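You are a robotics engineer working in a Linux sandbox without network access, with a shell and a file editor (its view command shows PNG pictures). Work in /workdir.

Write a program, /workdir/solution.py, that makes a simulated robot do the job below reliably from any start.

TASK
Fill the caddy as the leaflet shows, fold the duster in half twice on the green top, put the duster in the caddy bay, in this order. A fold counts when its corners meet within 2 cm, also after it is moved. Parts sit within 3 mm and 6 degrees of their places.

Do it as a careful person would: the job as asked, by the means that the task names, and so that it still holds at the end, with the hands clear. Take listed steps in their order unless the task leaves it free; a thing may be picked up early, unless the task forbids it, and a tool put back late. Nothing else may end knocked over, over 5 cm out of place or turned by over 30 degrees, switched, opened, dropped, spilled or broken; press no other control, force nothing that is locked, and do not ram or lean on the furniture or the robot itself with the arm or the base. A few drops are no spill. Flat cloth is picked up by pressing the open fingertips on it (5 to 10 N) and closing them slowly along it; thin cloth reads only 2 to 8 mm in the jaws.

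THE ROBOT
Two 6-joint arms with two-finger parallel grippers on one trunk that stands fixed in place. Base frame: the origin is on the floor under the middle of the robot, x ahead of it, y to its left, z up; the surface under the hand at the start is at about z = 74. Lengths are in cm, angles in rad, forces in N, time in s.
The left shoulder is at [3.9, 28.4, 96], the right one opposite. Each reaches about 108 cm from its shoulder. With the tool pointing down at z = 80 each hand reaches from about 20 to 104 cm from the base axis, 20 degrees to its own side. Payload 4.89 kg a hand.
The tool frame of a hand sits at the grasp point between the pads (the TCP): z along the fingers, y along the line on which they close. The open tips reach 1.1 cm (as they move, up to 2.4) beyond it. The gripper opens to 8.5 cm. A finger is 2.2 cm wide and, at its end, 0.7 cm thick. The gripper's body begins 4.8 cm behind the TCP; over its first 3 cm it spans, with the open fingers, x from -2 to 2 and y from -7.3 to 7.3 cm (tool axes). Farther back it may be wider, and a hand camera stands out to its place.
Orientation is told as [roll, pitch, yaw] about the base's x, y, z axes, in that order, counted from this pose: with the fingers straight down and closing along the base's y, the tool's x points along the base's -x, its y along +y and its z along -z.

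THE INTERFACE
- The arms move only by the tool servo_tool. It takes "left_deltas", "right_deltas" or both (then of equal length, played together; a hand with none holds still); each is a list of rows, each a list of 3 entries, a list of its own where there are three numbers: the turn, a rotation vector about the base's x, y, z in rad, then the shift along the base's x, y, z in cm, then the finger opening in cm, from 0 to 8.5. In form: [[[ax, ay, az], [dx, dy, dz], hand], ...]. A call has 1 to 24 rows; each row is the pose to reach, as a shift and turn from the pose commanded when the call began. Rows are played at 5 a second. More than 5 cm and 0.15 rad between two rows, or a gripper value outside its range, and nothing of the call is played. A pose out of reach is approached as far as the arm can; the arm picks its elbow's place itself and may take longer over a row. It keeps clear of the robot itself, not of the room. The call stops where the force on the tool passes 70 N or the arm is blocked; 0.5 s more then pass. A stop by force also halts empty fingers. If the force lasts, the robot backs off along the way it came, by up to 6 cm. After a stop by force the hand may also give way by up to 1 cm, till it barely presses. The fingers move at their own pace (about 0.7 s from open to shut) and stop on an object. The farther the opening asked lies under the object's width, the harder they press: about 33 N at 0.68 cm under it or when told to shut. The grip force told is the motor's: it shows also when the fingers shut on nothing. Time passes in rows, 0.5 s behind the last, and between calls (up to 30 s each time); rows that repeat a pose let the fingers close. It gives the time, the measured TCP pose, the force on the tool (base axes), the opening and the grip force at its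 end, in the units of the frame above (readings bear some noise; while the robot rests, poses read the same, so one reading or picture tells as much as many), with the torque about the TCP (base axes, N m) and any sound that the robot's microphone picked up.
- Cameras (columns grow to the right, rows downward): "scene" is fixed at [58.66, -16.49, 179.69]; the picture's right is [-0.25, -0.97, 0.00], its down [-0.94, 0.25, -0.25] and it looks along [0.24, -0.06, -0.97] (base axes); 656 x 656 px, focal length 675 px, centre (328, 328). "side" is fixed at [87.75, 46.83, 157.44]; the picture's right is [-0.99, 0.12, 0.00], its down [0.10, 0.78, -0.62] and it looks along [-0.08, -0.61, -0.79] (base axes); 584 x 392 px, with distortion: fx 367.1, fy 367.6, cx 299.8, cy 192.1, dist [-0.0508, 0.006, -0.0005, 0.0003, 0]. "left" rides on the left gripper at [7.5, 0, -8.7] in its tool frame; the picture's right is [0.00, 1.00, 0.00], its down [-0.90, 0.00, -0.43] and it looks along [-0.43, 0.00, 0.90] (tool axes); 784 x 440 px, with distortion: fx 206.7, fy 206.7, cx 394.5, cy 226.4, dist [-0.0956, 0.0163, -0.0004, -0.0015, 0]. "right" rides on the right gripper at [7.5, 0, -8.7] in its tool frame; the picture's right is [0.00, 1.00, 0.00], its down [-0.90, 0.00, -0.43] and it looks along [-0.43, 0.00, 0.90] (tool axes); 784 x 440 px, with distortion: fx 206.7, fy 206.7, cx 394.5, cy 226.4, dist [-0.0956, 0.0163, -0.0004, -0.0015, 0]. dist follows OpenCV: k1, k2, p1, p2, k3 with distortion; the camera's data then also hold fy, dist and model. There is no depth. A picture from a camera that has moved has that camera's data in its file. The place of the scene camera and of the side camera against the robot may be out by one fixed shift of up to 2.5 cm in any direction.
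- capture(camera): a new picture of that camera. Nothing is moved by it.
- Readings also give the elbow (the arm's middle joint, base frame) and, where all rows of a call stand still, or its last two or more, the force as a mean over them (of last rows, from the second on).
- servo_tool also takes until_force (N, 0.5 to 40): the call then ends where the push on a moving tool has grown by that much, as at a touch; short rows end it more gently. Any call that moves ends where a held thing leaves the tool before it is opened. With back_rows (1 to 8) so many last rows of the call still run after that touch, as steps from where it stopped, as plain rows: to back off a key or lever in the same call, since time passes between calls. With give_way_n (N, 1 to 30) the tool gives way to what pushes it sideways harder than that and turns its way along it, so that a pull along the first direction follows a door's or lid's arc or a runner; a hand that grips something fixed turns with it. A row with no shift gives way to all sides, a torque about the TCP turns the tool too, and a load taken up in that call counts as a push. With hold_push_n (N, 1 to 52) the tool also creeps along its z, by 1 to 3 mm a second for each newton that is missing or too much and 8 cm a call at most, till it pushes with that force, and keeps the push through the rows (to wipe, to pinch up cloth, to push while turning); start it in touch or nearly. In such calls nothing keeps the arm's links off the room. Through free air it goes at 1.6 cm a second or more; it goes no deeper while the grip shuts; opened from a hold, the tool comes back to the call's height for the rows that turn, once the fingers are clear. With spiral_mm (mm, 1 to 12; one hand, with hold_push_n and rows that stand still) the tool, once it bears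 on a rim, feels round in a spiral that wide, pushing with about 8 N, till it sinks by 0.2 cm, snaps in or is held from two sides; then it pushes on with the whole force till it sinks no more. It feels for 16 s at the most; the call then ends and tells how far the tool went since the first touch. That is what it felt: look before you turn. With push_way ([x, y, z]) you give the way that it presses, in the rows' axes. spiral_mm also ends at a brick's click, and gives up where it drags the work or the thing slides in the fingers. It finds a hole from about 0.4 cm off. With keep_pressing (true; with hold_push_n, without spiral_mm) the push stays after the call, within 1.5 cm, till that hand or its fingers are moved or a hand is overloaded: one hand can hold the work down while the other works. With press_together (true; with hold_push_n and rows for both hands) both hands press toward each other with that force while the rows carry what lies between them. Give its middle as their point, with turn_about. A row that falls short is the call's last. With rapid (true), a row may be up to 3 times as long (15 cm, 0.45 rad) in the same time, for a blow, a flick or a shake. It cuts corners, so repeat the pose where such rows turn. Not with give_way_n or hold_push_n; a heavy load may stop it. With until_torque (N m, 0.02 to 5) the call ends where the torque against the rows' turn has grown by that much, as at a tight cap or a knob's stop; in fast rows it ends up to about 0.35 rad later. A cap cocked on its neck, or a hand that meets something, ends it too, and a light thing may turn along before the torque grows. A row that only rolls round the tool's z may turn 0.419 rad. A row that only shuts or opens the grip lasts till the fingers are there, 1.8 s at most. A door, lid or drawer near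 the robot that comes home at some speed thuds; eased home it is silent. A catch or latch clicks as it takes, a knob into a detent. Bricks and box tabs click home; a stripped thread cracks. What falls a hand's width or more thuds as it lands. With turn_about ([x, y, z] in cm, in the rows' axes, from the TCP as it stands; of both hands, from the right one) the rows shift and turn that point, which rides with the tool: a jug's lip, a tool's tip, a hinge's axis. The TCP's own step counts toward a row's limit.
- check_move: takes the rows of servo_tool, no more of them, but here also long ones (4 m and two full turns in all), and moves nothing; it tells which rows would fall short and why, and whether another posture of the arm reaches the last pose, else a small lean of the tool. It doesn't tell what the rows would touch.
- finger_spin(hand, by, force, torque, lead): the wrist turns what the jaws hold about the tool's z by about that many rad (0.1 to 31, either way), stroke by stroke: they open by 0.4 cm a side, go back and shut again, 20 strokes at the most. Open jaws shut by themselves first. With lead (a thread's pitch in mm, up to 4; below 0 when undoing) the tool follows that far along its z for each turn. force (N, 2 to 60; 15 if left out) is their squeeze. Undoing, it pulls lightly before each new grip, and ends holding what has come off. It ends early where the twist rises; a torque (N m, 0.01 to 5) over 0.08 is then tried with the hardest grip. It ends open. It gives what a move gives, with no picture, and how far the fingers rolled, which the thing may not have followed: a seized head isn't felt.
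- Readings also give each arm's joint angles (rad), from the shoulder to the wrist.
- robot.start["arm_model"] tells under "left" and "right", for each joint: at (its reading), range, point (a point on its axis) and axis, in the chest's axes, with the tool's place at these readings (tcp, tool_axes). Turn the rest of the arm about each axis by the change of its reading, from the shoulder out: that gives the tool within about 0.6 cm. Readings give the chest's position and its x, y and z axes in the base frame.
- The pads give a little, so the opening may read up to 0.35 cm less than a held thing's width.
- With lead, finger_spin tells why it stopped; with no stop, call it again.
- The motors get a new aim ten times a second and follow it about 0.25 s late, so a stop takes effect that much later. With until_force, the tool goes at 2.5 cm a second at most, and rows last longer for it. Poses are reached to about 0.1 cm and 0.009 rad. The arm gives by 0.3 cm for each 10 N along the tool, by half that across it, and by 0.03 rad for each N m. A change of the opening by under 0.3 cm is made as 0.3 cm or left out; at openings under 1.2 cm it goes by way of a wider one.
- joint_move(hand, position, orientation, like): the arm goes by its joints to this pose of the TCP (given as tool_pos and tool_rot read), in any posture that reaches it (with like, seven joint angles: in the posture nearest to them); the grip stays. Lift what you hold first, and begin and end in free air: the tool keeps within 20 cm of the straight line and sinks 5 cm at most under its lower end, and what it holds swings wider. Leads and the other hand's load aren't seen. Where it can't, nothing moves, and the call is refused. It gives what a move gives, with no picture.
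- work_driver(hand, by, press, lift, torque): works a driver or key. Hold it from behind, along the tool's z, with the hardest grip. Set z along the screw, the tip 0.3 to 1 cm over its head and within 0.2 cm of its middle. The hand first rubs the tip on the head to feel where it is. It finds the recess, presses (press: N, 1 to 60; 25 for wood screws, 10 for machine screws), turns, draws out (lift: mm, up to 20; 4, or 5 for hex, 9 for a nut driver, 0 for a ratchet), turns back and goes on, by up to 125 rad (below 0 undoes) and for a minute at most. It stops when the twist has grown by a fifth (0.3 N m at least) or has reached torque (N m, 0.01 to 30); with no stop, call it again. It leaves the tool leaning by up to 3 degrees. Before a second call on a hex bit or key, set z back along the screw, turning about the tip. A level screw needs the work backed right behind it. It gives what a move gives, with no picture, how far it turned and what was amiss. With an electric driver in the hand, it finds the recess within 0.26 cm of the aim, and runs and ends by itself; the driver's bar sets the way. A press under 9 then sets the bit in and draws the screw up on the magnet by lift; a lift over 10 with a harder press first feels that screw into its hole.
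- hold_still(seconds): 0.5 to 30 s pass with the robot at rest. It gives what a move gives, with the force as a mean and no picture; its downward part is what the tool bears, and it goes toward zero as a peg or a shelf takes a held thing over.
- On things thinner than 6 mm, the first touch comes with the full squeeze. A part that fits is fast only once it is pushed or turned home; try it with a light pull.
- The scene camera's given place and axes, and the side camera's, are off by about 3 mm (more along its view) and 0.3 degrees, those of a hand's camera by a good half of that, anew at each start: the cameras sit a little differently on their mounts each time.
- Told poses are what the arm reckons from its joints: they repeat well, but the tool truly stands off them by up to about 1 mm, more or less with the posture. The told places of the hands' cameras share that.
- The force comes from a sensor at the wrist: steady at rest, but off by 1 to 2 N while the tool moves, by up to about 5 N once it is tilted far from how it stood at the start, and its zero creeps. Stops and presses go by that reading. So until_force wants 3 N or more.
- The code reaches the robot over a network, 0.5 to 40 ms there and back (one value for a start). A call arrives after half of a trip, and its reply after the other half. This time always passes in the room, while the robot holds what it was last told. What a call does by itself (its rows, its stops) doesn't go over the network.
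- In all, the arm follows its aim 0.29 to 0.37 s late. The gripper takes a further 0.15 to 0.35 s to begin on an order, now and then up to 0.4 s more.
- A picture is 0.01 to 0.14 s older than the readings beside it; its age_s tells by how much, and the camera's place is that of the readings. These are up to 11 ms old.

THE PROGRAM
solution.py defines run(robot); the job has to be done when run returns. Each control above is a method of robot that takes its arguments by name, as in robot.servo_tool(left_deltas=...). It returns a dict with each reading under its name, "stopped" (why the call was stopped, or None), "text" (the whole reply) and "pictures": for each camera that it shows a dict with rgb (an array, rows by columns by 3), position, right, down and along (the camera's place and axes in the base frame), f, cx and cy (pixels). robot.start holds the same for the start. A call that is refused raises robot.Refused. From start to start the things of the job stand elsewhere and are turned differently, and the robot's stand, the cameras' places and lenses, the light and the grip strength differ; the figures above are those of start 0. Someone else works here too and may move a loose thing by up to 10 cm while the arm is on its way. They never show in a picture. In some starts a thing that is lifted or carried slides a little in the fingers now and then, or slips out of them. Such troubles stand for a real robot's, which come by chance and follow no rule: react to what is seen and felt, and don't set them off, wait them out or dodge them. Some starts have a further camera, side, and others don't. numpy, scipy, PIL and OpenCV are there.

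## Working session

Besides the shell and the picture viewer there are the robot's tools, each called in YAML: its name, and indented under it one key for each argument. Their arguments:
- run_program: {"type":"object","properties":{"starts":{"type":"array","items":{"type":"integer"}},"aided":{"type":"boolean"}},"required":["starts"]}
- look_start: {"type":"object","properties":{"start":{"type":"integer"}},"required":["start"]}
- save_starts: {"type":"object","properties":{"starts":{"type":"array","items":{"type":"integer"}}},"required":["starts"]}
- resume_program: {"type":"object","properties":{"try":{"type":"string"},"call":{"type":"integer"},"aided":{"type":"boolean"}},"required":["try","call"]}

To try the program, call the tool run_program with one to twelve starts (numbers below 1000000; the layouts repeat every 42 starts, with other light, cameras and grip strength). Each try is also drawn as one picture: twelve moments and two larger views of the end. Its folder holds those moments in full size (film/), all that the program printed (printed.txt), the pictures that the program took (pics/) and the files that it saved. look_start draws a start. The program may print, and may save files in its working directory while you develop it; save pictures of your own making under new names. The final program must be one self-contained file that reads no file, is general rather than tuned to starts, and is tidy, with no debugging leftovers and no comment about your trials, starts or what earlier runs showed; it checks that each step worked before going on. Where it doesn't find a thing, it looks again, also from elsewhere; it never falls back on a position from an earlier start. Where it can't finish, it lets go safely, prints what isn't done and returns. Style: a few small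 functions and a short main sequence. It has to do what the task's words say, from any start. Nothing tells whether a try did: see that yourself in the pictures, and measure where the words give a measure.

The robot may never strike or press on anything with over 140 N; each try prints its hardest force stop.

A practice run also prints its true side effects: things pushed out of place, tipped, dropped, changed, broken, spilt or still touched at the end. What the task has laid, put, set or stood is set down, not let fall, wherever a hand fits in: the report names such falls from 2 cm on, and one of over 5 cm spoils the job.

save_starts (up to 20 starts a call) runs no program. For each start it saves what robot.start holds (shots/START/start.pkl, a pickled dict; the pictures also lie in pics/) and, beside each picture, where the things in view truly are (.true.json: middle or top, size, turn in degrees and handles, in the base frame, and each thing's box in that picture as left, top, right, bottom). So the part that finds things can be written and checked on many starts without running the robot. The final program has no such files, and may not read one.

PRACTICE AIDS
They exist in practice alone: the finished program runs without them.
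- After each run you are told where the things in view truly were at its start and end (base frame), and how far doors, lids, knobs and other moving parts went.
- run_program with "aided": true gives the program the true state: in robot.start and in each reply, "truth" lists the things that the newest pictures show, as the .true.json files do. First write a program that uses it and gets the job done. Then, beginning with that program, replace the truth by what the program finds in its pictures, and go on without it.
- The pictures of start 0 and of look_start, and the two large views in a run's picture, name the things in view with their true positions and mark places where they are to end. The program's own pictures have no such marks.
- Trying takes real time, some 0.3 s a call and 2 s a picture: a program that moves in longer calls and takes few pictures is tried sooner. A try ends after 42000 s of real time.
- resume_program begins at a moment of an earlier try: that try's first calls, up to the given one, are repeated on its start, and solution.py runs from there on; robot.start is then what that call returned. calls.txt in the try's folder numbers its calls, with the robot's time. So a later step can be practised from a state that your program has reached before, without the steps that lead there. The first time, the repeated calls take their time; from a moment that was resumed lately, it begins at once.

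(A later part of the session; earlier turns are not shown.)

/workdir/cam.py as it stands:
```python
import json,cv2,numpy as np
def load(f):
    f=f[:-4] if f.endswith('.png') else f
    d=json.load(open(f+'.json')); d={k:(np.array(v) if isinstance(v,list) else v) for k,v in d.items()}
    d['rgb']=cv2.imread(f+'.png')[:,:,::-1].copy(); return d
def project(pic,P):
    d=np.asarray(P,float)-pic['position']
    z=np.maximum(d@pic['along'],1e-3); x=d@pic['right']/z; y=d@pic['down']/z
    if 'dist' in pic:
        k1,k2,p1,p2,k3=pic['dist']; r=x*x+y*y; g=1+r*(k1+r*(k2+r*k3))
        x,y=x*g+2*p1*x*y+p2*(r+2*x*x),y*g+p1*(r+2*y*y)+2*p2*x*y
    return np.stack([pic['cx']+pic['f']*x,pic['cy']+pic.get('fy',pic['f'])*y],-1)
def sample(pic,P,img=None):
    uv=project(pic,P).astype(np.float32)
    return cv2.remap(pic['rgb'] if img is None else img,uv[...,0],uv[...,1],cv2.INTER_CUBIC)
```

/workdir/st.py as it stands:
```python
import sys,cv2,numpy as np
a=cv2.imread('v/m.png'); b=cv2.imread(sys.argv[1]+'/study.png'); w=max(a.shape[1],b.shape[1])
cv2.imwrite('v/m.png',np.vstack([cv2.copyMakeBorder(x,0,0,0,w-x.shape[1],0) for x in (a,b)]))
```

View /workdir/v/m.png

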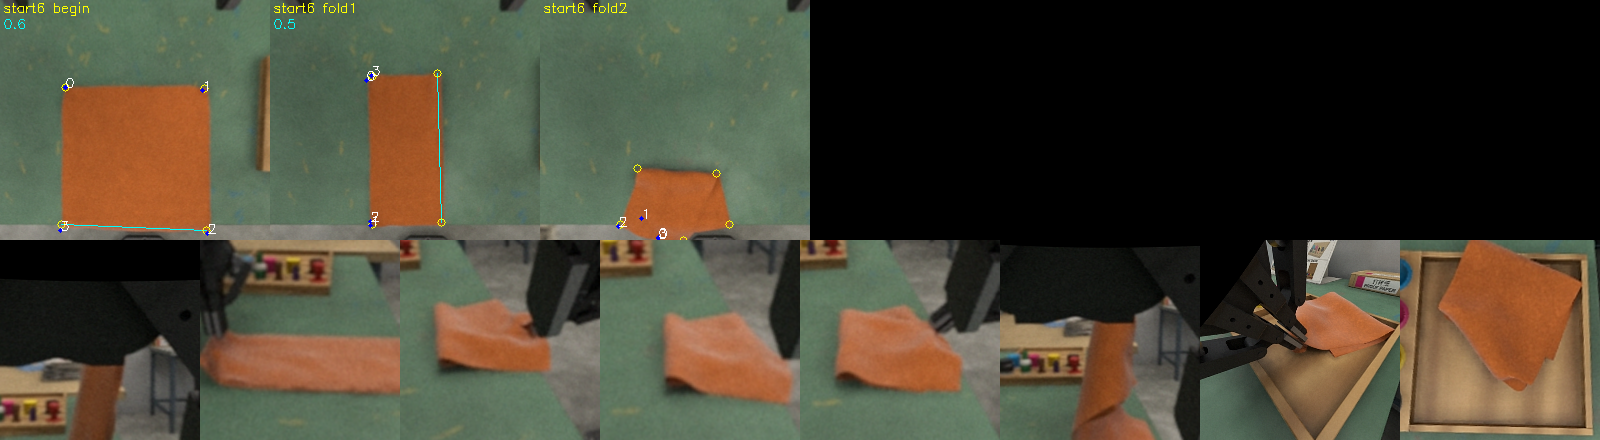

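```bash
cd /workdir; ls; cat arms.py; cat cvis.py
```

```text
arms.py
base.py
cam.py
cl.py
cl0.py
cvis.py
exp.py
fill.py
mont.py
old
pics
rep.sh
runs
shots
showv.py
snap.py
solution.py
st.py
start0
top.py
truth.py
v
import cv2
import numpy as np
from scipy.ndimage import gaussian_filter1d, minimum_filter1d
from scipy.spatial.transform import Rotation as Rot

HANDS = ('left', 'right')
SIGN = {'left': 1, 'right': -1}
BASES = {'left': np.array([6.0, 42.0, 96.0]), 'right': np.array([6.0, -42.0, 96.0])}
DOWN = np.diag([-1.0, 1.0, -1.0])
FINGER = 2.35       # shut fingertips beyond the TCP
TOP = 74.0

LOG = open('log.txt', 'w')
def log(*a):
    print(*[np.round(x, 2).tolist() if isinstance(x, (np.ndarray, float)) else x for x in a], file=LOG, flush=True)


def unit(v):
    return v / np.maximum(np.linalg.norm(v, axis=-1, keepdims=True), 1e-9)


def cross2(a, b):
    return a[..., 0] * b[..., 1] - a[..., 1] * b[..., 0]


def angle_of(v):
    return np.arctan2(v[1], v[0])


def toward(angle):
    return np.array([np.cos(angle), np.sin(angle)])


def turned(v, angle):
    return np.asarray(v) @ [toward(angle), toward(angle + np.pi / 2)]


def wrap(angle):
    return (angle + np.pi) % (2 * np.pi) - np.pi


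def pose(xy, height, yaw=0.0, tilt=(0.0, 0.0)):
    """A hand's pose: its fingertips' place, its roll about the fingers, and the way and angle that they lean."""
    return np.r_[xy, TOP + height, yaw, tilt].astype(float)


def tool_of(q):
    """TCP and tool axes of a pose."""
    axes = (Rot.from_rotvec([q[5], -q[4], 0]) * Rot.from_euler('z', q[3])).as_matrix() @ DOWN
    return q[:3] - FINGER * axes[:, 2], axes


def heading(hand, p):
    """Direction of the plane that the arm swings in to reach p."""
    v = p[:2] - BASES[hand][:2]
    return angle_of(v) + SIGN[hand] * np.arcsin(min(1, 13.3 / np.linalg.norm(v)))


def in_reach(hand, q):
    tcp, axes = tool_of(q)
    wrist = tcp - 24.2 * axes[:, 2]
    way = toward(heading(hand, wrist))
    wrist = wrist - 10 * unit(np.cross(axes[:, 2], [-way[1], way[0], 0])) - BASES[hand]
    return np.hypot(wrist[:2] @ way, wrist[2]) < 80


def within_reach(hand, q):
    """The pose, leaning outward as far as the arm needs."""
    step = np.r_[0, 0, 0, 0, 0.02 * toward(heading(hand, q))]
    return next((q + k * step for k in range(60) if in_reach(hand, q + k * step)), q)


class Arms:
    def __init__(self, robot):
        self.robot, self.state = robot, robot.start
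        self.grip = {hand: min(8.5, self.opening(hand)) for hand in HANDS}
        self.truth = robot.start.get('truth')

    def opening(self, hand):
        return self.state[hand + '_opening']

    def at(self, hand):
        axes = Rot.from_euler('xyz', self.state[hand + '_tool_rot']).as_matrix() @ DOWN
        along = axes[:, 2]
        q = np.r_[self.state[hand + '_tool_pos'] + FINGER * along, 0, unit(along[:2]) * np.arccos(min(1, -along[2]))]
        twist = (tool_of(q)[1] @ DOWN).T @ axes @ DOWN
        ahead = heading(hand, q)
        q[3] = ahead + wrap(angle_of(twist[:, 0]) - ahead)
        return q

    def play(self, rows, **options):
        """Plays rows of {hand: (pose, opening)}; tells whether they ran to their end."""
        origin = {hand: self.at(hand) for hand in rows[0]}
        for first in range(0, len(rows), 24):
            deltas = {}
            for hand in origin:
                p0, r0 = tool_of(origin[hand])
                deltas[hand + '_deltas'] = []
                for row in rows[first:first + 24]:
                    origin[hand], self.grip[hand] = row[hand]
                    p, r = tool_of(origin[hand])
                    deltas[hand + '_deltas'].append([Rot.from_matrix(r @ r0.T).as_rotvec().tolist(), (p - p0).tolist(), float(self.grip[hand])])
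            self.state = self.robot.servo_tool(**deltas, **options)
            if self.state['stopped']:
                'as was asked' in self.state['stopped'] or log('   stopped', self.state['stopped'][:110])
                return False
        for h in origin:
            if np.linalg.norm(origin[h][:3] - self.at(h)[:3]) > 1.0:
                log('   SHORT', h, origin[h], self.at(h), [l[:200] for l in self.state['text'].split('\n') if not l.startswith(('left', 'right', 'chest', 't:'))])
        return True

    def move(self, *waypoints, step=4.5, grip=None, **options):
        """Moves through waypoints of {hand: pose} in straight lines."""
        last = {hand: self.at(hand) for hand in waypoints[0]}
        rows = []
        for point in waypoints:
            point = {hand: within_reach(hand, q) for hand, q in point.items()}
            spans = [(np.linalg.norm(q[:3] - last[hand][:3]), np.linalg.norm(q[3:] - last[hand][3:])) for hand, q in point.items()]
            count = int(max(max(shift / step, turn / 0.135) for shift, turn in spans)) + 1
            rows += [{hand: (last[hand] + (q - last[hand]) * k / count, self.grip[hand] if grip is None else grip)
                      for hand, q in point.items()} for k in range(1, count + 1)]
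            last = point
        return self.play(rows, **options)

    def shift(self, hands, by, **options):
        return self.move({hand: self.at(hand) + np.r_[by, 0, 0, 0] for hand in hands}, **options)

    def set_grip(self, hands, opening, rows=2, **options):
        return self.play([{hand: (self.at(hand), opening) for hand in hands}] * rows, **options)

    def look(self, camera):
        s = self.robot.capture(camera=camera)
        self.truth = s.get('truth', self.truth)
        return s['pictures'][camera]

    def thing(self, name):
        return next((t for t in self.truth if t['name'] == name), None)


SIDE = 30.0
INSET = 3.4

def project(pic, points):
    d = np.asarray(points, float) - pic['position']
    z = np.maximum(d @ pic['along'], 1e-3)
    x, y = d @ pic['right'] / z, d @ pic['down'] / z
    k1, k2, p1, p2, k3 = pic.get('dist', np.zeros(5))
    r = np.minimum(x * x + y * y, 9.0)
    g = 1 + r * (k1 + r * (k2 + r * k3))
    return np.stack([pic['cx'] + pic['f'] * (x * g + 2 * p1 * x * y + p2 * (r + 2 * x * x)),
                     pic['cy'] + pic.get('fy', pic['f']) * (y * g + p1 * (r + 2 * y * y) + 2 * p2 * x * y)], -1)

def outline(pic, caddy, z=TOP + 0.2, res=0.125):
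    x, y = np.meshgrid(np.arange(40, 115, res), np.arange(-50, 65, res), indexing='ij')
    uv = project(pic, np.stack([x, y, np.full_like(x, z)], -1)).astype(np.float32)
    im = cv2.remap(cv2.GaussianBlur(pic['rgb'], (0, 0), 0.7), uv[..., 0], uv[..., 1], cv2.INTER_LINEAR).astype(float)
    m = ((im[..., 0] - im[..., 1]) > 0.14 * (im[..., 0] + im[..., 1]) + 4)
    a = np.radians(caddy['yaw']); dx, dy = x - caddy['centre'][0], y - caddy['centre'][1]
    m &= (abs(dx * np.cos(a) + dy * np.sin(a)) > 12.5) | (abs(dy * np.cos(a) - dx * np.sin(a)) > 18.5)
    m = cv2.morphologyEx(m.astype(np.uint8), cv2.MORPH_OPEN, np.ones((2, 2)))
    c = max(cv2.findContours(m, cv2.RETR_EXTERNAL, cv2.CHAIN_APPROX_NONE)[0], key=cv2.contourArea)[:, 0, ::-1] * res + [40, -50]
    c = gaussian_filter1d(c, 1.5, axis=0, mode='wrap')
    if cv2.contourArea(c.astype(np.float32), True) < 0:
        c = c[::-1]
    c = np.vstack([c, c[:1]])
    s = np.r_[0, np.cumsum(np.linalg.norm(np.diff(c, axis=0), axis=1))]
    t = np.arange(0, s[-1], 0.25)
    return np.stack([np.interp(t, s, c[:, 0]), np.interp(t, s, c[:, 1])], 1)

def tips(c):
    a, b = unit(np.roll(c, -14, 0) - np.roll(c, -3, 0)), unit(np.roll(c, 14, 0) - np.roll(c, 3, 0))
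    ang = np.arctan2(cross2(a, b), (a * b).sum(1)) % (2 * np.pi)
    a2, b2 = unit(np.roll(c, -10, 0) - c), unit(np.roll(c, 10, 0) - c)
    sharp = np.arctan2(cross2(a2, b2), (a2 * b2).sum(1)) % (2 * np.pi)
    idx = np.flatnonzero((sharp == minimum_filter1d(sharp, 21, mode='wrap')) & (sharp < 2.5))
    return [dict(i=i, p=c[i], u=unit(a2[i] + b2[i]), angle=ang[i]) for i in idx]

def pairs(c, T):
    out = []
    for a in T:
        for b in T:
            d = np.linalg.norm(b['p'] - a['p'])
            run = np.roll(c, -a['i'], 0)[:(b['i'] - a['i']) % len(c) + 1]
            if not 22 < d < 38:
                continue
            off = cross2(unit(b['p'] - a['p']), run - a['p'])
            bow = max(-off.min(), 0.6 * off.max())
            if bow < 3.5:
                cost = 0.3 * abs(d - SIDE + 0.7) + 0.7 * bow + 2 * sum(max(t['angle'] - 1.6, 0.3 * (1.5 - t['angle']), 0) for t in (a, b))
                out.append((cost, a, b))
    return sorted(out, key=lambda t: t[0])


def square(c):
    """Corners (far left, far right, near right, near left) of the four-sided figure fitted to an outline."""
    box = cv2.boxPoints(cv2.minAreaRect(c.astype(np.float32))).astype(float)
    m = box.mean(0)
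    box = box[np.argsort([-wrap(angle_of(p - m) - np.pi / 2 + np.pi) for p in box])]
    lines = []
    for p, q in zip(box, np.roll(box, -1, 0)):
        e = unit(q - p); t = (c - p) @ e / np.linalg.norm(q - p)
        pts = c[(t > 0.15) & (t < 0.85) & (abs(cross2(e, c - p)) < 4)]
        lines.append(cv2.fitLine(pts.astype(np.float32), cv2.DIST_HUBER, 0.2, 0.01, 0.01).ravel())
    return np.array([a[2:] + a[:2] * cross2(z[2:] - a[2:], z[:2]) / cross2(a[:2], z[:2]) for a, z in zip(lines, lines[-1:] + lines[:-1])], float)

def corner_of(quad, k):
    quad = quad[:, :2]
    return quad[k], unit(unit(quad[(k + 1) % 4] - quad[k]) + unit(quad[k - 1] - quad[k]))

def truth_log(b, tag):
    d = b.truth and b.thing('duster')
    if d: log(tag, 't', b.state['t'], np.array(d['own_corners']), 'open', d['lies_open'])
    return d and np.array(d['own_corners'])

def view(b, W, tag):
    b.move(*[{'left': pose([W['x'] + 20, W['y'] + 3], 32), 'right': pose([W['x'] + 5, W['y'] - 38], 24)}] * 2, grip=8.5)
    pic = b.look('left'); own = truth_log(b, tag)
    c = outline(pic, W['caddy'])
    W.setdefault('views', []).append(dict(pic=pic, own=own, c=c, tag=tag))
    import pickle; pickle.dump(W, open('views.pkl', 'wb'))
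    return c
```

```bash
cd /workdir; cat cl.py; cat exp.py; cat snap.py; cat rep.sh
```

```text
OVERHANG = 2.8
BITE = 0.5      # fingertips short of the table's edge
LEAN = 0.85

def slide(b, W, spots):
    """spots: hand -> (from, to); presses on the cloth and slides it along the table."""
    def at(k, z):
        return {h: pose(p[k], z, heading(h, p[0])) for h, p in spots.items()}
    b.move(at(0, 9), at(0, 1.5), grip=0.0)
    b.move(at(0, 0.3), at(0, 0.3), step=0.7)
    press = dict(hold_push_n=4, push_way=[0, 0, -1])
    b.set_grip(spots, 0.0, 3, **press)
    b.move(*[{h: b.at(h) + np.r_[p[1] - p[0], 0, 0, 0, 0] for h, p in spots.items()}] * 2, step=1.0, **press)
    b.shift(spots, [0, 0, 7])

def rise(gap):
    """How much shorter the fingers are when open."""
    return 5.67 - np.sqrt(32.5 - (gap / 2 - 0.6) ** 2)

def lower_finger(xy, height, yaw, gap):
    """Row that puts the lower fingertip of a forward-leaning hand at a place."""
    across, along = np.array([np.cos(LEAN), 0, np.sin(LEAN)]), np.array([np.sin(LEAN), 0, -np.cos(LEAN)])
    return pose(xy, height, yaw, (LEAN, 0)) + np.r_[across * gap / 2 + along * rise(gap), 0, 0, 0], gap

def take_at_edge(b, W, spots):
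    """spots: hand -> (y, yaw)"""
    row = lambda out, z, gap: {h: lower_finger([W['x'] - BITE - out, y], z, yaw, gap) for h, (y, yaw) in spots.items()}
    at = lambda *a: {h: v[0] for h, v in row(*a).items()}
    b.move(at(2, 10, 7), at(3.8, 3, 7), grip=7.0)
    b.move(at(3.8, -3, 7), at(0.3, -3.3, 7), at(0.3, -3.3, 7), at(0.2, 0.2, 7), step=1.2)
    b.play([row(0, 0.4, g) for g in (6, 5, 4, 3, 2, 1, 0, 0)])
    for h in spots:
        log('   took', h, b.at(h), b.opening(h), b.state[h + '_wrist_force'], b.state[h + '_gripper_force'])

def leave_at_edge(b, hands):
    b.set_grip(hands, 1.4, 3)
    b.shift(hands, [-3.2, 0, 1.0], step=1.2)
    b.shift(hands, [0, 0, 14])

PRESS = dict(push_way=[0, 0, -1])

def pinch(b, spots, gap=4.4, push=7):
    """spots: hand -> (outer finger's place, inward direction, yaw, tilt)"""
    at = lambda z: {h: pose(p + u * gap / 2, z + 1.1 * np.sin(np.linalg.norm(tilt)), yaw, tilt) for h, (p, u, yaw, tilt) in spots.items()}
    b.move(at(9), at(1.2), grip=gap)
    b.move(*[at(0.3 - rise(gap))] * 2, step=0.7)
    b.set_grip(spots, gap, 3, hold_push_n=push, **PRESS)
    b.play([{h: (b.at(h) + np.r_[spots[h][1] * k * gap / 2, 0, 0, 0, 0], gap * (1 - k)) for h in spots} for k in np.r_[np.linspace(0, 1, 7), 1]], hold_push_n=push, **PRESS)
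    for h in spots:
        log('   pinch', h, b.at(h), b.opening(h), b.state[h + '_wrist_force'], b.state['t'])
    return [h for h in spots if b.opening(h) < 0.08]

def holding(middle, height, way, lean, across):
    """Poses of hands that hold an edge of the cloth, their fingers leaning along `way`."""
    return {h: pose(middle + turned([0, d], way), height, np.pi / 2 + way, lean * toward(way)) for h, d in across.items()}

def fold_back(b, end, way, across, side, depth, corners, lean=0.75):
    """The cloth is laid out from `end` along `way`; brings the held edge back onto that end."""
    r = side / 2 - depth
    arc = lambda t, k, end: holding(end + (side / 2 + r * np.cos(t)) * toward(way), 1.0 + 0.9 * r * np.sin(t), way, k, across)
    b.move(arc(1.1, -0.1, end), arc(1.57, 0, end), arc(1.57, 0, end), step=3)
    for ts in (((2.0, 0.3), (2.4, 0.5)), ((2.75, 0.65),)):
        b.look(next(iter(across))); own = truth_log(b, '   look')
        end = own[corners, :2].mean(0)
        b.move(*[arc(t, k, end) for t, k in ts], step=3)
    b.look(next(iter(across))); own = truth_log(b, '   look')
    end = own[corners, :2].mean(0)
    b.move(*[arc(np.pi, lean, end)] * 2, step=2)
    b.look(next(iter(across))); truth_log(b, '   down')

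def first_fold(b, W, q):
    x, y = W['x'], W['y']; side = 29.3; depth = 2.7
    near = {'left': 3, 'right': 2}
    take_at_edge(b, W, {h: (q[k][1] - SIGN[h] * 1.6, np.pi / 2) for h, k in near.items()})
    span = (q[3][1] - q[2][1]) / 2 - 1.6; across = {h: SIGN[h] * span for h in HANDS}
    here = np.array([x, (q[3][1] + q[2][1]) / 2]); end = np.array([x - OVERHANG + side / 2, W['y'] + 9]); way = -np.pi / 2
    hang = side - depth
    at = lambda s, z, lean: holding(end + s * toward(way), z, way, lean, across)
    b.move(holding(here + [3, 0], 10, 0, 0.8, across), holding(here + [9, 0], 24, 0, 0.2, across), holding(here + [11, 0], hang + 4, 0, 0, across),
           *[holding(here + [11, 0] + k * (end + [0, 10] - here - [11, 0]), hang + 4, k * way, 0, across) for k in (0.25, 0.5, 0.75, 1, 1)], step=3.5)
    b.move(at(-10, hang + 1, 0), at(-2, hang - 3, 0), at(8, hang - 9, -0.1), at(17, 12, -0.2), at(23, 8, -0.3), step=2.5)
    fold_back(b, end, way, across, side, depth, [0, 1])
    b.set_grip(HANDS, 1.4, 3)
    b.move(*[{h: b.at(h) + [SIGN[h] * dy, 0, dz, 0, 0, 0] for h in HANDS} for dy, dz in ((3.5, 0), (4.5, 4))], step=1.2)
    b.shift(HANDS, [0, 0, 10])

def second_fold(b, W, q):
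    h = 'right'; x = W['x']; side = 29.3
    y = (q[2][1] + q[3][1]) / 2; depth = x - BITE - (q[2][0] + q[3][0]) / 2 + 0.5
    take_at_edge(b, W, {h: (y, np.pi / 2)})
    across = {h: 0.0}; end = np.array([x - OVERHANG, y]); hang = side - depth
    at = lambda s, z, lean: holding(end + [s, 0], z, 0, lean, across)
    b.move(at(6, 10, 0.8), at(11, 24, 0.2), at(9, hang + 4, 0), at(9, hang + 4, 0), step=3)
    snap(b, 'left', b.at(h)[:3] - [0, 0, 11], 'hang')
    b.move(at(-2, hang + 4, 0), at(-2, 20, 0), at(14, 12, -0.2), at(hang - 4, 5, -0.3), at(hang - 0.3, 3, -0.3), step=3)
    snap(b, 'left', b.at(h)[:3] - [11, 0, 0], 'laid')
    own = np.array(b.thing('duster')['own_corners'])
    fold_back(b, end, 0, across, side, depth, np.argsort(own[:, 0])[:2])
    snap(b, 'left', b.at(h)[:3] + [5, 0, 0], 'down')
    b.set_grip([h], 2.5, 3)
    b.move({h: b.at(h) + [-1.5, 0, 1.5, 0, -0.2, 0]}, {h: b.at(h) + [-3, 0, 5, 0, -0.4, 0]}, step=1.0); b.shift([h], [0, 0, 8])
    snap(b, 'left', [x + 5, y, TOP], 'free')

def carry(b, W, q):
    h = 'right'; c = W['caddy']; a = np.radians(c['yaw'])
    bay = np.array(c['centre'][:2]) + turned([0, 6.1], a)
    off = 2.5
    take_at_edge(b, W, {h: ((q[2][1] + q[3][1]) / 2 - off, np.pi / 2)})
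    snap(b, 'left', b.at(h)[:3] + [5, 2, 0], 'took')
    e = min((toward(a + k * np.pi / 2) for k in (0, 1, 2)), key=lambda e: e @ toward(heading(h, bay)))
    yaw = np.pi / 2 + wrap(angle_of(-e))
    A = b.at(h)
    b.move({h: A + [3, 0, 8, 0, -0.2, 0]}, *[{h: A + [9, 0, 21, 0, -0.85, 0]}] * 3, step=3)
    snap(b, 'left', b.at(h)[:3] - [0, 0, 5], 'up')
    at = lambda d, z, lean: {h: pose(bay + d * e + off * turned(e, np.pi / 2), z, yaw, -lean * e)}
    b.move(at(-7, 22, 0), at(-7, 22, 0), step=3.5)
    b.move(at(-7, 13.2, 0), at(-2, 10.5, 0.3), at(3, 6, 0.55), at(5, 2.6, 0.65), at(5, 2.6, 0.65), step=2)
    snap(b, 'right', b.at(h)[:3], 'down')
    b.set_grip([h], 2.0, 3)
    b.move(at(7.5, 4.8, 0.65), at(8, 16, 0.3), step=1.5)
    b.move(*[{h: pose(bay + [3, 0], 20)}] * 2, grip=8.5)
    snap(b, 'right', [*bay, TOP], 'end')

def run(robot):
    b = Arms(robot)
    W = dict(x=52.0, y=8.8, caddy=dict(centre=[72.4, -32.6], yaw=178))
    q = square(view(b, W, 'begin'))
    first_fold(b, W, q)
    q = square(view(b, W, 'fold1')); log(q)
    b.move({'left': pose([W['x'] + 12, W['y'] + 34], 16, -1.57, (0, -0.4))})
    second_fold(b, W, q)
    q = square(view(b, W, 'fold2')); log(q)
    b.move({'left': pose([W['x'] + 12, W['y'] + 30], 16, -1.57, (0, -0.4))})
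    carry(b, W, q)

def crop(pic, p, size=26, px=200):
    z = unit(np.array(p) - pic['position']); x = unit(np.cross(z, [0, 0, 1.0])); y = np.cross(z, x)
    u, v = np.meshgrid(np.linspace(-size / 2, size / 2, px), np.linspace(-size / 2, size / 2, px))
    uv = project(pic, p + u[..., None] * x + v[..., None] * y).astype(np.float32)
    return cv2.remap(pic['rgb'], uv[..., 0], uv[..., 1], cv2.INTER_CUBIC)[:, :, ::-1].copy()
IMS = []
def snap(b, cam, p, tag=''):
    IMS.append(crop(b.look(cam), np.array(p))); cv2.imwrite('study.png', np.hstack(IMS)); truth_log(b, '   ' + tag)

#!/bin/bash
cd /workdir; d=$(ls -d runs/* | tail -1); cut -c1-${C:-200} $d/log.txt; cat $d/printed.txt | tail -8 | cut -c1-200; RES=${RES:-0.2} python showv.py $d; [ -f $d/study.png ] && python st.py $d; tail -1 $d/calls.txt
```

```bash
cd /workdir; d=$(ls -d runs/023*); cut -c1-220 $d/log.txt; cut -c1-110 $d/calls.txt | tail -50 | head -32; cat showv.py st.py; cat cl0.py
```

```text
begin t 352.4 [[78.5, 22.7, 75.0], [77.9, -4.6, 75.8], [49.4, -5.6, 73.7], [50.0, 23.7, 72.7]] open 0.99
   took left [51.75, 21.87, 74.8, 1.57, 0.86, 0.0] 0.17 [-1.4, -3.0, 2.6] 43.7
   took right [51.63, -4.29, 74.54, 1.57, 0.86, 0.0] 0.19 [-0.5, 0.7, 2.9] 43.7
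   look t 373.8 [[78.4, 18.3, 74.1], [51.6, 16.8, 74.1], [49.7, 3.1, 87.7], [78.3, 3.2, 88.3]] open 0.59
   look t 375.5 [[78.6, 18.8, 74.1], [51.8, 16.4, 74.1], [50.7, 12.7, 84.1], [79.5, 13.0, 84.6]] open 0.51
   look t 376.8 [[78.6, 18.9, 74.1], [51.8, 16.4, 74.1], [51.0, 15.2, 80.7], [79.6, 15.5, 81.2]] open 0.51
   down t 378.3 [[78.4, 18.8, 74.1], [51.8, 15.7, 74.1], [50.9, 16.2, 76.6], [79.7, 16.7, 76.9]] open 0.51
   SHORT left [82.81, 14.99, 88.94, 0.0, -0.0, -0.75] [82.78, 14.97, 85.56, 0.0, -0.0, -0.75] []
   SHORT right [47.54, 14.86, 89.01, -0.0, -0.0, -0.74] [47.53, 14.9, 82.69, -0.0, -0.0, -0.74] []
fold1 t 386.3 [[79.9, 19.1, 74.1], [50.9, 18.3, 74.1], [51.7, 18.4, 75.1], [81.0, 18.2, 74.1]] open 0.52
[[81.01, 18.83], [81.15, 4.55], [51.15, 3.8], [51.09, 18.44]]
   took right [51.77, 11.13, 74.86, 1.57, 0.86, -0.0] 0.24 [-0.2, -0.3, 5.4] 43.7
   hang t 402.5 [[58.1, 19.4, 78.0], [54.5, 13.7, 103.7], [56.1, 17.9, 106.2], [59.0, 17.2, 76.8]] open 0.11
   laid t 407.6 [[50.0, 18.5, 74.8], [75.2, 17.3, 78.0], [77.8, 18.4, 77.3], [49.4, 18.8, 74.3]] open 0.5
   look t 409.9 [[50.0, 18.5, 74.8], [60.8, 13.4, 84.3], [62.8, 18.2, 87.4], [49.5, 18.8, 74.3]] open 0.3
   look t 411.9 [[48.3, 18.3, 73.9], [53.5, 20.3, 79.1], [53.1, 24.4, 80.1], [48.1, 18.4, 72.8]] open 0.28
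   look t 413.0 [[48.3, 18.3, 73.9], [50.6, 19.8, 75.4], [49.8, 23.8, 76.0], [48.0, 18.4, 72.9]] open 0.28
   down t 414.5 [[48.3, 18.1, 73.0], [52.0, 21.3, 74.9], [50.0, 25.4, 74.2], [47.9, 18.2, 72.6]] open 0.3
   down t 414.5 [[48.3, 18.1, 73.0], [52.0, 21.3, 74.9], [50.0, 25.4, 74.2], [47.9, 18.2, 72.6]] open 0.3
   free t 419.4 [[48.5, 18.1, 72.6], [52.3, 21.6, 74.6], [50.7, 26.1, 74.2], [48.2, 18.2, 72.2]] open 0.31
fold2 t 422.9 [[48.5, 18.1, 72.6], [52.3, 21.6, 74.6], [50.7, 26.1, 74.2], [48.2, 18.2, 72.2]] open 0.31
[[62.49, 21.93], [61.4, 5.93], [50.51, 4.39], [47.01, 27.23]]
   took right [51.86, 13.3, 74.83, 1.56, 0.88, 0.0] 0.41 [1.2, -0.4, 13.0] 15.0
   took t 435.6 [[51.8, 18.5, 74.2], [55.0, 21.8, 74.9], [52.5, 25.7, 74.2], [51.1, 18.6, 74.1]] open 0.3
   up t 438.3 [[52.9, 18.3, 74.3], [60.1, 15.5, 84.7], [56.4, 16.0, 85.2], [52.7, 18.7, 74.2]] open 0.18
   down t 446.3 [[74.9, -31.9, 75.0], [76.1, -38.3, 76.1], [76.6, -36.9, 75.1], [75.2, -31.6, 74.9]] open 0.24
   end t 454.2 [[74.9, -31.9, 75.0], [76.2, -38.3, 76.0], [76.8, -37.0, 75.1], [75.3, -31.5, 74.9]] open 0.24
203 373.8 s servo_tool
204 373.8 s capture
205 375.5 s servo_tool
206 375.5 s capture
207 376.8 s servo_tool
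208 376.8 s capture
209 378.3 s servo_tool
210 378.3 s capture
211 380.0 s servo_tool
212 382.1 s servo_tool
213 383.2 s servo_tool
214 386.3 s servo_tool
215 386.3 s capture
216 389.7 s servo_tool
217 393.6 s servo_tool
218 396.9 s servo_tool
219 399.2 s servo_tool
220 402.5 s servo_tool
221 402.5 s capture
222 407.6 s servo_tool
223 407.6 s capture
224 409.9 s servo_tool
225 409.9 s capture
226 411.9 s servo_tool
227 411.9 s capture
228 413.0 s servo_tool
229 413.0 s capture
230 414.5 s servo_tool
231 414.5 s capture
232 414.5 s capture
233 416.2 s servo_tool
234 418.3 s servo_tool
import sys,pickle,glob,numpy as np,cv2
from cam import sample
sys.path.insert(0,'.')
import os; os.chdir('/tmp'); exec(open('/workdir/arms.py').read()+open('/workdir/cvis.py').read()); os.chdir('/workdir')
rows=[]; res=float(os.environ.get('RES',0.2)); H=int(48/res); Wd=int(54/res)
for d in sys.argv[1:]:
    W=pickle.load(open(d+'/views.pkl','rb')); row=[]
    for v in W['views']:
        c0=np.array([W['x']+20,(v['c'][:,1].max()+v['c'][:,1].min())/2])
        u,w=np.meshgrid(27-np.arange(Wd)*res,24-np.arange(H)*res)
        im=sample(v['pic'],np.stack([c0[0]+w,c0[1]+u,0*u+74.2],-1))[:,:,::-1].copy()
        px=lambda m:(int((27-(m[1]-c0[1]))/res),int((24-(m[0]-c0[0]))/res))
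        T=tips(v['c']); Q=pairs(v['c'],T)
        if Q: cv2.line(im,px(Q[0][1]['p']),px(Q[0][2]['p']),(255,255,0),1); cv2.putText(im,'%.1f'%Q[0][0],(3,28),0,.45,(255,255,0))
        for t in T: cv2.circle(im,px(t['p']),4,(0,255,255),1)
        if v['own'] is not None:
            for i,m in enumerate(v['own']): cv2.circle(im,px(m),2,(255,0,0),-1); cv2.putText(im,str(i),px(m),0,.45,(255,255,255))
        cv2.putText(im,d.split('_')[-1]+' '+v['tag'],(3,12),0,.45,(0,255,255)); row.append(im)
    rows.append(row)
n=min(7,max(map(len,rows))); rows=[r[i:i+n] for r in rows for i in range(0,len(r),n)]
cv2.imwrite('v/m.png',np.vstack([np.hstack(r+[r[0]*0]*(n-len(r))) for r in rows]))
import sys,cv2,numpy as np
a=cv2.imread('v/m.png'); b=cv2.imread(sys.argv[1]+'/study.png'); w=max(a.shape[1],b.shape[1])
cv2.imwrite('v/m.png',np.vstack([cv2.copyMakeBorder(x,0,0,0,w-x.shape[1],0) for x in (a,b)]))

SIDE = 30.0
INSET = 3.4

def project(pic, points):
    d = np.asarray(points, float) - pic['position']
    z = np.maximum(d @ pic['along'], 1e-3)
    x, y = d @ pic['right'] / z, d @ pic['down'] / z
    k1, k2, p1, p2, k3 = pic.get('dist', np.zeros(5))
    r = np.minimum(x * x + y * y, 9.0)
    g = 1 + r * (k1 + r * (k2 + r * k3))
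    return np.stack([pic['cx'] + pic['f'] * (x * g + 2 * p1 * x * y + p2 * (r + 2 * x * x)),
                     pic['cy'] + pic.get('fy', pic['f']) * (y * g + p1 * (r + 2 * y * y) + 2 * p2 * x * y)], -1)

def outline(pic, caddy, z=TOP + 0.2, res=0.125):
    x, y = np.meshgrid(np.arange(40, 115, res), np.arange(-50, 65, res), indexing='ij')
    uv = project(pic, np.stack([x, y, np.full_like(x, z)], -1)).astype(np.float32)
    im = cv2.remap(cv2.GaussianBlur(pic['rgb'], (0, 0), 0.7), uv[..., 0], uv[..., 1], cv2.INTER_LINEAR).astype(float)
    m = ((im[..., 0] - im[..., 1]) > 0.14 * (im[..., 0] + im[..., 1]) + 4)
    a = np.radians(caddy['yaw']); dx, dy = x - caddy['centre'][0], y - caddy['centre'][1]
    m &= (abs(dx * np.cos(a) + dy * np.sin(a)) > 12.5) | (abs(dy * np.cos(a) - dx * np.sin(a)) > 18.5)
    m = cv2.morphologyEx(m.astype(np.uint8), cv2.MORPH_OPEN, np.ones((2, 2)))
    c = max(cv2.findContours(m, cv2.RETR_EXTERNAL, cv2.CHAIN_APPROX_NONE)[0], key=cv2.contourArea)[:, 0, ::-1] * res + [40, -50]
    from scipy.ndimage import gaussian_filter1d
    c = gaussian_filter1d(c, 1.5, axis=0, mode='wrap')
    if cv2.contourArea(c.astype(np.float32), True) < 0:
        c = c[::-1]
    c = np.vstack([c, c[:1]])
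    s = np.r_[0, np.cumsum(np.linalg.norm(np.diff(c, axis=0), axis=1))]
    t = np.arange(0, s[-1], 0.25)
    return np.stack([np.interp(t, s, c[:, 0]), np.interp(t, s, c[:, 1])], 1)

def unit(v):
    return v / np.maximum(np.linalg.norm(v, axis=-1, keepdims=True), 1e-9)

def cross2(a, b):
    return a[..., 0] * b[..., 1] - a[..., 1] * b[..., 0]

def tips(c):
    a, b = unit(np.roll(c, -14, 0) - np.roll(c, -3, 0)), unit(np.roll(c, 14, 0) - np.roll(c, 3, 0))
    ang = np.arctan2(cross2(a, b), (a * b).sum(1)) % (2 * np.pi)
    a2, b2 = unit(np.roll(c, -10, 0) - c), unit(np.roll(c, 10, 0) - c)
    sharp = np.arctan2(cross2(a2, b2), (a2 * b2).sum(1)) % (2 * np.pi)
    from scipy.ndimage import minimum_filter1d
    idx = np.flatnonzero((sharp == minimum_filter1d(sharp, 21, mode='wrap')) & (sharp < 2.5))
    return [dict(i=i, p=c[i], u=unit(a2[i] + b2[i]), angle=ang[i]) for i in idx]

def pairs(c, T):
    out = []
    for a in T:
        for b in T:
            d = np.linalg.norm(b['p'] - a['p'])
            run = np.roll(c, -a['i'], 0)[:(b['i'] - a['i']) % len(c) + 1]
            if not 22 < d < 38:
                continue
            off = cross2(unit(b['p'] - a['p']), run - a['p'])
            bow = max(-off.min(), 0.6 * off.max())
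            if bow < 3.5:
                cost = 0.3 * abs(d - SIDE + 0.7) + 0.7 * bow + 2 * sum(max(t['angle'] - 1.6, 0.3 * (1.5 - t['angle']), 0) for t in (a, b))
                out.append((cost, a, b))
    return sorted(out, key=lambda t: t[0])

def reachable(hand, p, R):
    v = np.array(p, float) - BASES[hand]
    axis = unit(np.array([v[1], -v[0], 0]))
    for lean in np.arange(0, 1.1, 0.05):
        Q = Rot.from_rotvec(axis * lean).as_matrix() @ R
        if stretch(hand, np.array(p, float), Q) < 79.5:
            break
    return Q

def heading(hand, p):
    return np.arctan2(p[1] - BASES[hand][1], p[0] - BASES[hand][0])

def pinch_axes(hand, p, u):
    h = heading(hand, p)
    yaw = h + (np.arctan2(u[1], u[0]) - h + np.pi / 2) % np.pi - np.pi / 2
    for lean, limit in ((0, 1.6), (0.15, 1.0), (0.3, 0.8), (0.45, 0.6)):
        R = tool_axes(h + np.clip(yaw - h, -limit, limit), lean)
        if stretch(hand, np.array([*p, TOP + 9]), R) < 80:
            return R

def yaw_of(R):
    return np.arctan2(-R[0, 1], R[1, 1])

def truth_log(b, tag):
    d = b.thing('duster')
    if d: log(tag, 't', b.s['t'], np.array(d['own_corners']), 'open', d['lies_open'])
    return d and np.array(d['own_corners'])

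def pinch(b, spots, gap=3.6, push=7):
    tip = {h: np.array([*p[:2], TOP]) - 2.35 * R[:, 2] + [0, 0, 1.1 * abs(R[2, 0])] for h, (p, R) in spots.items()}
    b.go(**{h: (tip[h] + [0, 0, 7], R, gap) for h, (p, R) in spots.items()}, hold=0, step=4.8)
    b.go(**{h: (tip[h] + [0, 0, 0.9],) for h in spots}, hold=0, step=3)
    ok = True
    for h in spots:
        for g in (gap, gap + 1.2):
            if g > gap:
                b.go(**{h: (tip[h] + [0, 0, 1.5], None, g)}, hold=1)
            b.go(**{h: (tip[h] - [0, 0, 0.8],)}, step=0.45, hold=0, until_force=4)
            p, R = b.pos(h), b.axes(h)
            s = b.play({h: [(p, R, w) for w in [*np.linspace(g, 0, 6), 0]]}, hold_push_n=push, push_way=[0, 0, -1])
            log('   pinch', h, g, b.pos(h), s[h + '_opening'], s[h + '_wrist_force'], s['t'])
            if s[h + '_opening'] > 0.08:
                break
        else:
            ok = False
    return ok

def route(b, points, step=4.0, **kw):
    """points: list of {hand: (pos, axes)}"""
    paths = {h: [] for h in points[0]}
    last = {h: (b.pos(h), b.axes(h)) for h in paths}
    for q in points:
        q = {h: (np.array(p, float), reachable(h, p, R)) for h, (p, R) in q.items()}
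        n = int(np.ceil(max(max(np.linalg.norm(q[h][0] - last[h][0]) / step, Rot.from_matrix(q[h][1] @ last[h][1].T).magnitude() / 0.13, 1) for h in q)))
        for h in q:
            w = Rot.from_matrix(q[h][1] @ last[h][1].T).as_rotvec()
            paths[h] += [(last[h][0] + (q[h][0] - last[h][0]) * k / n, Rot.from_rotvec(w * k / n).as_matrix() @ last[h][1], b.grip[h]) for k in range(1, n + 1)]
        last = q
    return b.play(paths, **kw)

def release(b, hands):
    b.go(**{h: (None, None, 3.5) for h in hands}, hold=1)
    route(b, [{h: (b.pos(h) + [0, 0, 7], b.axes(h)) for h in hands}])

def view(b, W, tag):
    b.grip['left'] = b.grip['right'] = 8.5
    route(b, [{'left': ([W['x'] + 24, W['y'] + 3, 108], tool_axes(0)), 'right': ([W['x'] + 5, W['y'] - 38, 100], tool_axes(0))}] * 2, step=4.8)
    pic = b.look('left'); own = truth_log(b, tag)
    c = outline(pic, W['caddy'])
    W.setdefault('views', []).append(dict(pic=pic, own=own, c=c, tag=tag))
    import pickle; pickle.dump(W, open('views.pkl', 'wb'))
    return c

def trail(b, W, t):
    p = t['p'] + 2.0 * t['u']
    h = 'left' if pinch_axes('left', p, t['u']) is not None else 'right'
    if h == 'right':
        b.go(left=([W['x'] + 5, W['y'] + 38, 100], tool_axes()), hold=0, step=4.8)
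    if pinch(b, {h: (p, pinch_axes(h, p, t['u']))}):
        R = tool_axes(heading(h, [W['x'] + 20, W['y']]))
        x, y = W['x'] + 17, W['y']
        route(b, [{h: (b.pos(h) + [0, 0, 25], b.axes(h))}, {h: ([x, y - 12, TOP + 45], R)}, {h: ([x, y - 17, TOP + 45], R)}], step=4.8)
        route(b, [{h: ([x, y + 14, TOP + 12], R)}, {h: ([x, y + 26, TOP + 4], R)}], step=4)
    release(b, [h])

def spread(b, W, ta, tb):
    best = None
    for l, r in ((ta, tb), (tb, ta)):
        P = {'left': l['p'] + INSET * l['u'], 'right': r['p'] + INSET * r['u']}
        R = {'left': pinch_axes('left', P['left'], l['u']), 'right': pinch_axes('right', P['right'], r['u'])}
        if all(v is not None for v in R.values()):
            cost = sum(np.linalg.norm(P[h] - BASES[h][:2]) ** 4 for h in P)
            if best is None or cost < best[0]:
                best = (cost, P, R)
    if best is None:
        return False
    _, P, R = best
    route(b, [{h: ([*P[h], TOP + 14], R[h]) for h in P}], step=4.8)
    if pinch(b, {h: (P[h], R[h]) for h in P}):
        v = P['left'] - P['right']; d = np.linalg.norm(v); m = (P['left'] + P['right']) / 2
        a0 = np.arctan2(-v[0], v[1])
        def at(m, z, a, d):
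            e = np.array([-np.sin(a), np.cos(a)]) * d / 2
            return {h: ([*(m + s * e), z], tool_axes(np.clip(yaw_of(R[h]) + a - a0, -1.7, 1.7))) for h, s in (('left', 1), ('right', -1))}
        front = np.array([W['x'] + 6, W['y']])
        route(b, [at(m, TOP + 12, a0, d - 2)] + [at(m + (front + [5, 0] - m) * k, TOP + 12 + 25 * min(1, 1.5 * k), a0 * (1 - k), d - 2) for k in (0.33, 0.66, 1)], step=4.5)
        s = route(b, [at(front + [5, 0], TOP + 37, 0, d - 1)], step=0.45)
        d2 = b.pos('left')[1] - b.pos('right')[1]
        log('   stretch', d, d2, s['left_wrist_force'], s['right_wrist_force'], s['left_opening'], s['right_opening'])
        route(b, [at(front - [4, 0], TOP + 37, 0, d2), at(front - [4, 0], TOP + 33, 0, d2), at(front + [19, 0], TOP + 10, 0, d2), at(front + [29, 0], TOP + 3.5, 0, d2)], step=3.5)
    release(b, ['left', 'right'])
    return True

def flatten(b, W, n=6):
    for k in range(n):
        c = view(b, W, 'step %d' % k)
        T = tips(c); area = cv2.contourArea(c.astype(np.float32))
        Q = pairs(c, T)
        log('   area', area, 'pairs', [(round(q[0], 1), q[1]['p'].round(1).tolist(), q[2]['p'].round(1).tolist()) for q in Q[:2]])
        if area > 0.95 * SIDE ** 2:
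            return True
        if not any(spread(b, W, *q[1:]) for q in Q if q[0] < 4.5):
            t = max(T, key=lambda t: np.linalg.norm(t['p'] - c.mean(0)) - 0.5 * (t['p'][1] - c.mean(0)[1]) - 4 * t['angle'])
            log('   trail', t['p'])
            trail(b, W, t)
    view(b, W, 'end')

def workplace(T):
    c = T['caddy']; a = np.radians(c['yaw'])
    return dict(x=T['green top']['top'][0] - 35, y=max(2, c['centre'][1] + abs(11 * np.sin(a)) + abs(17 * np.cos(a)) + 24), caddy=c)
```

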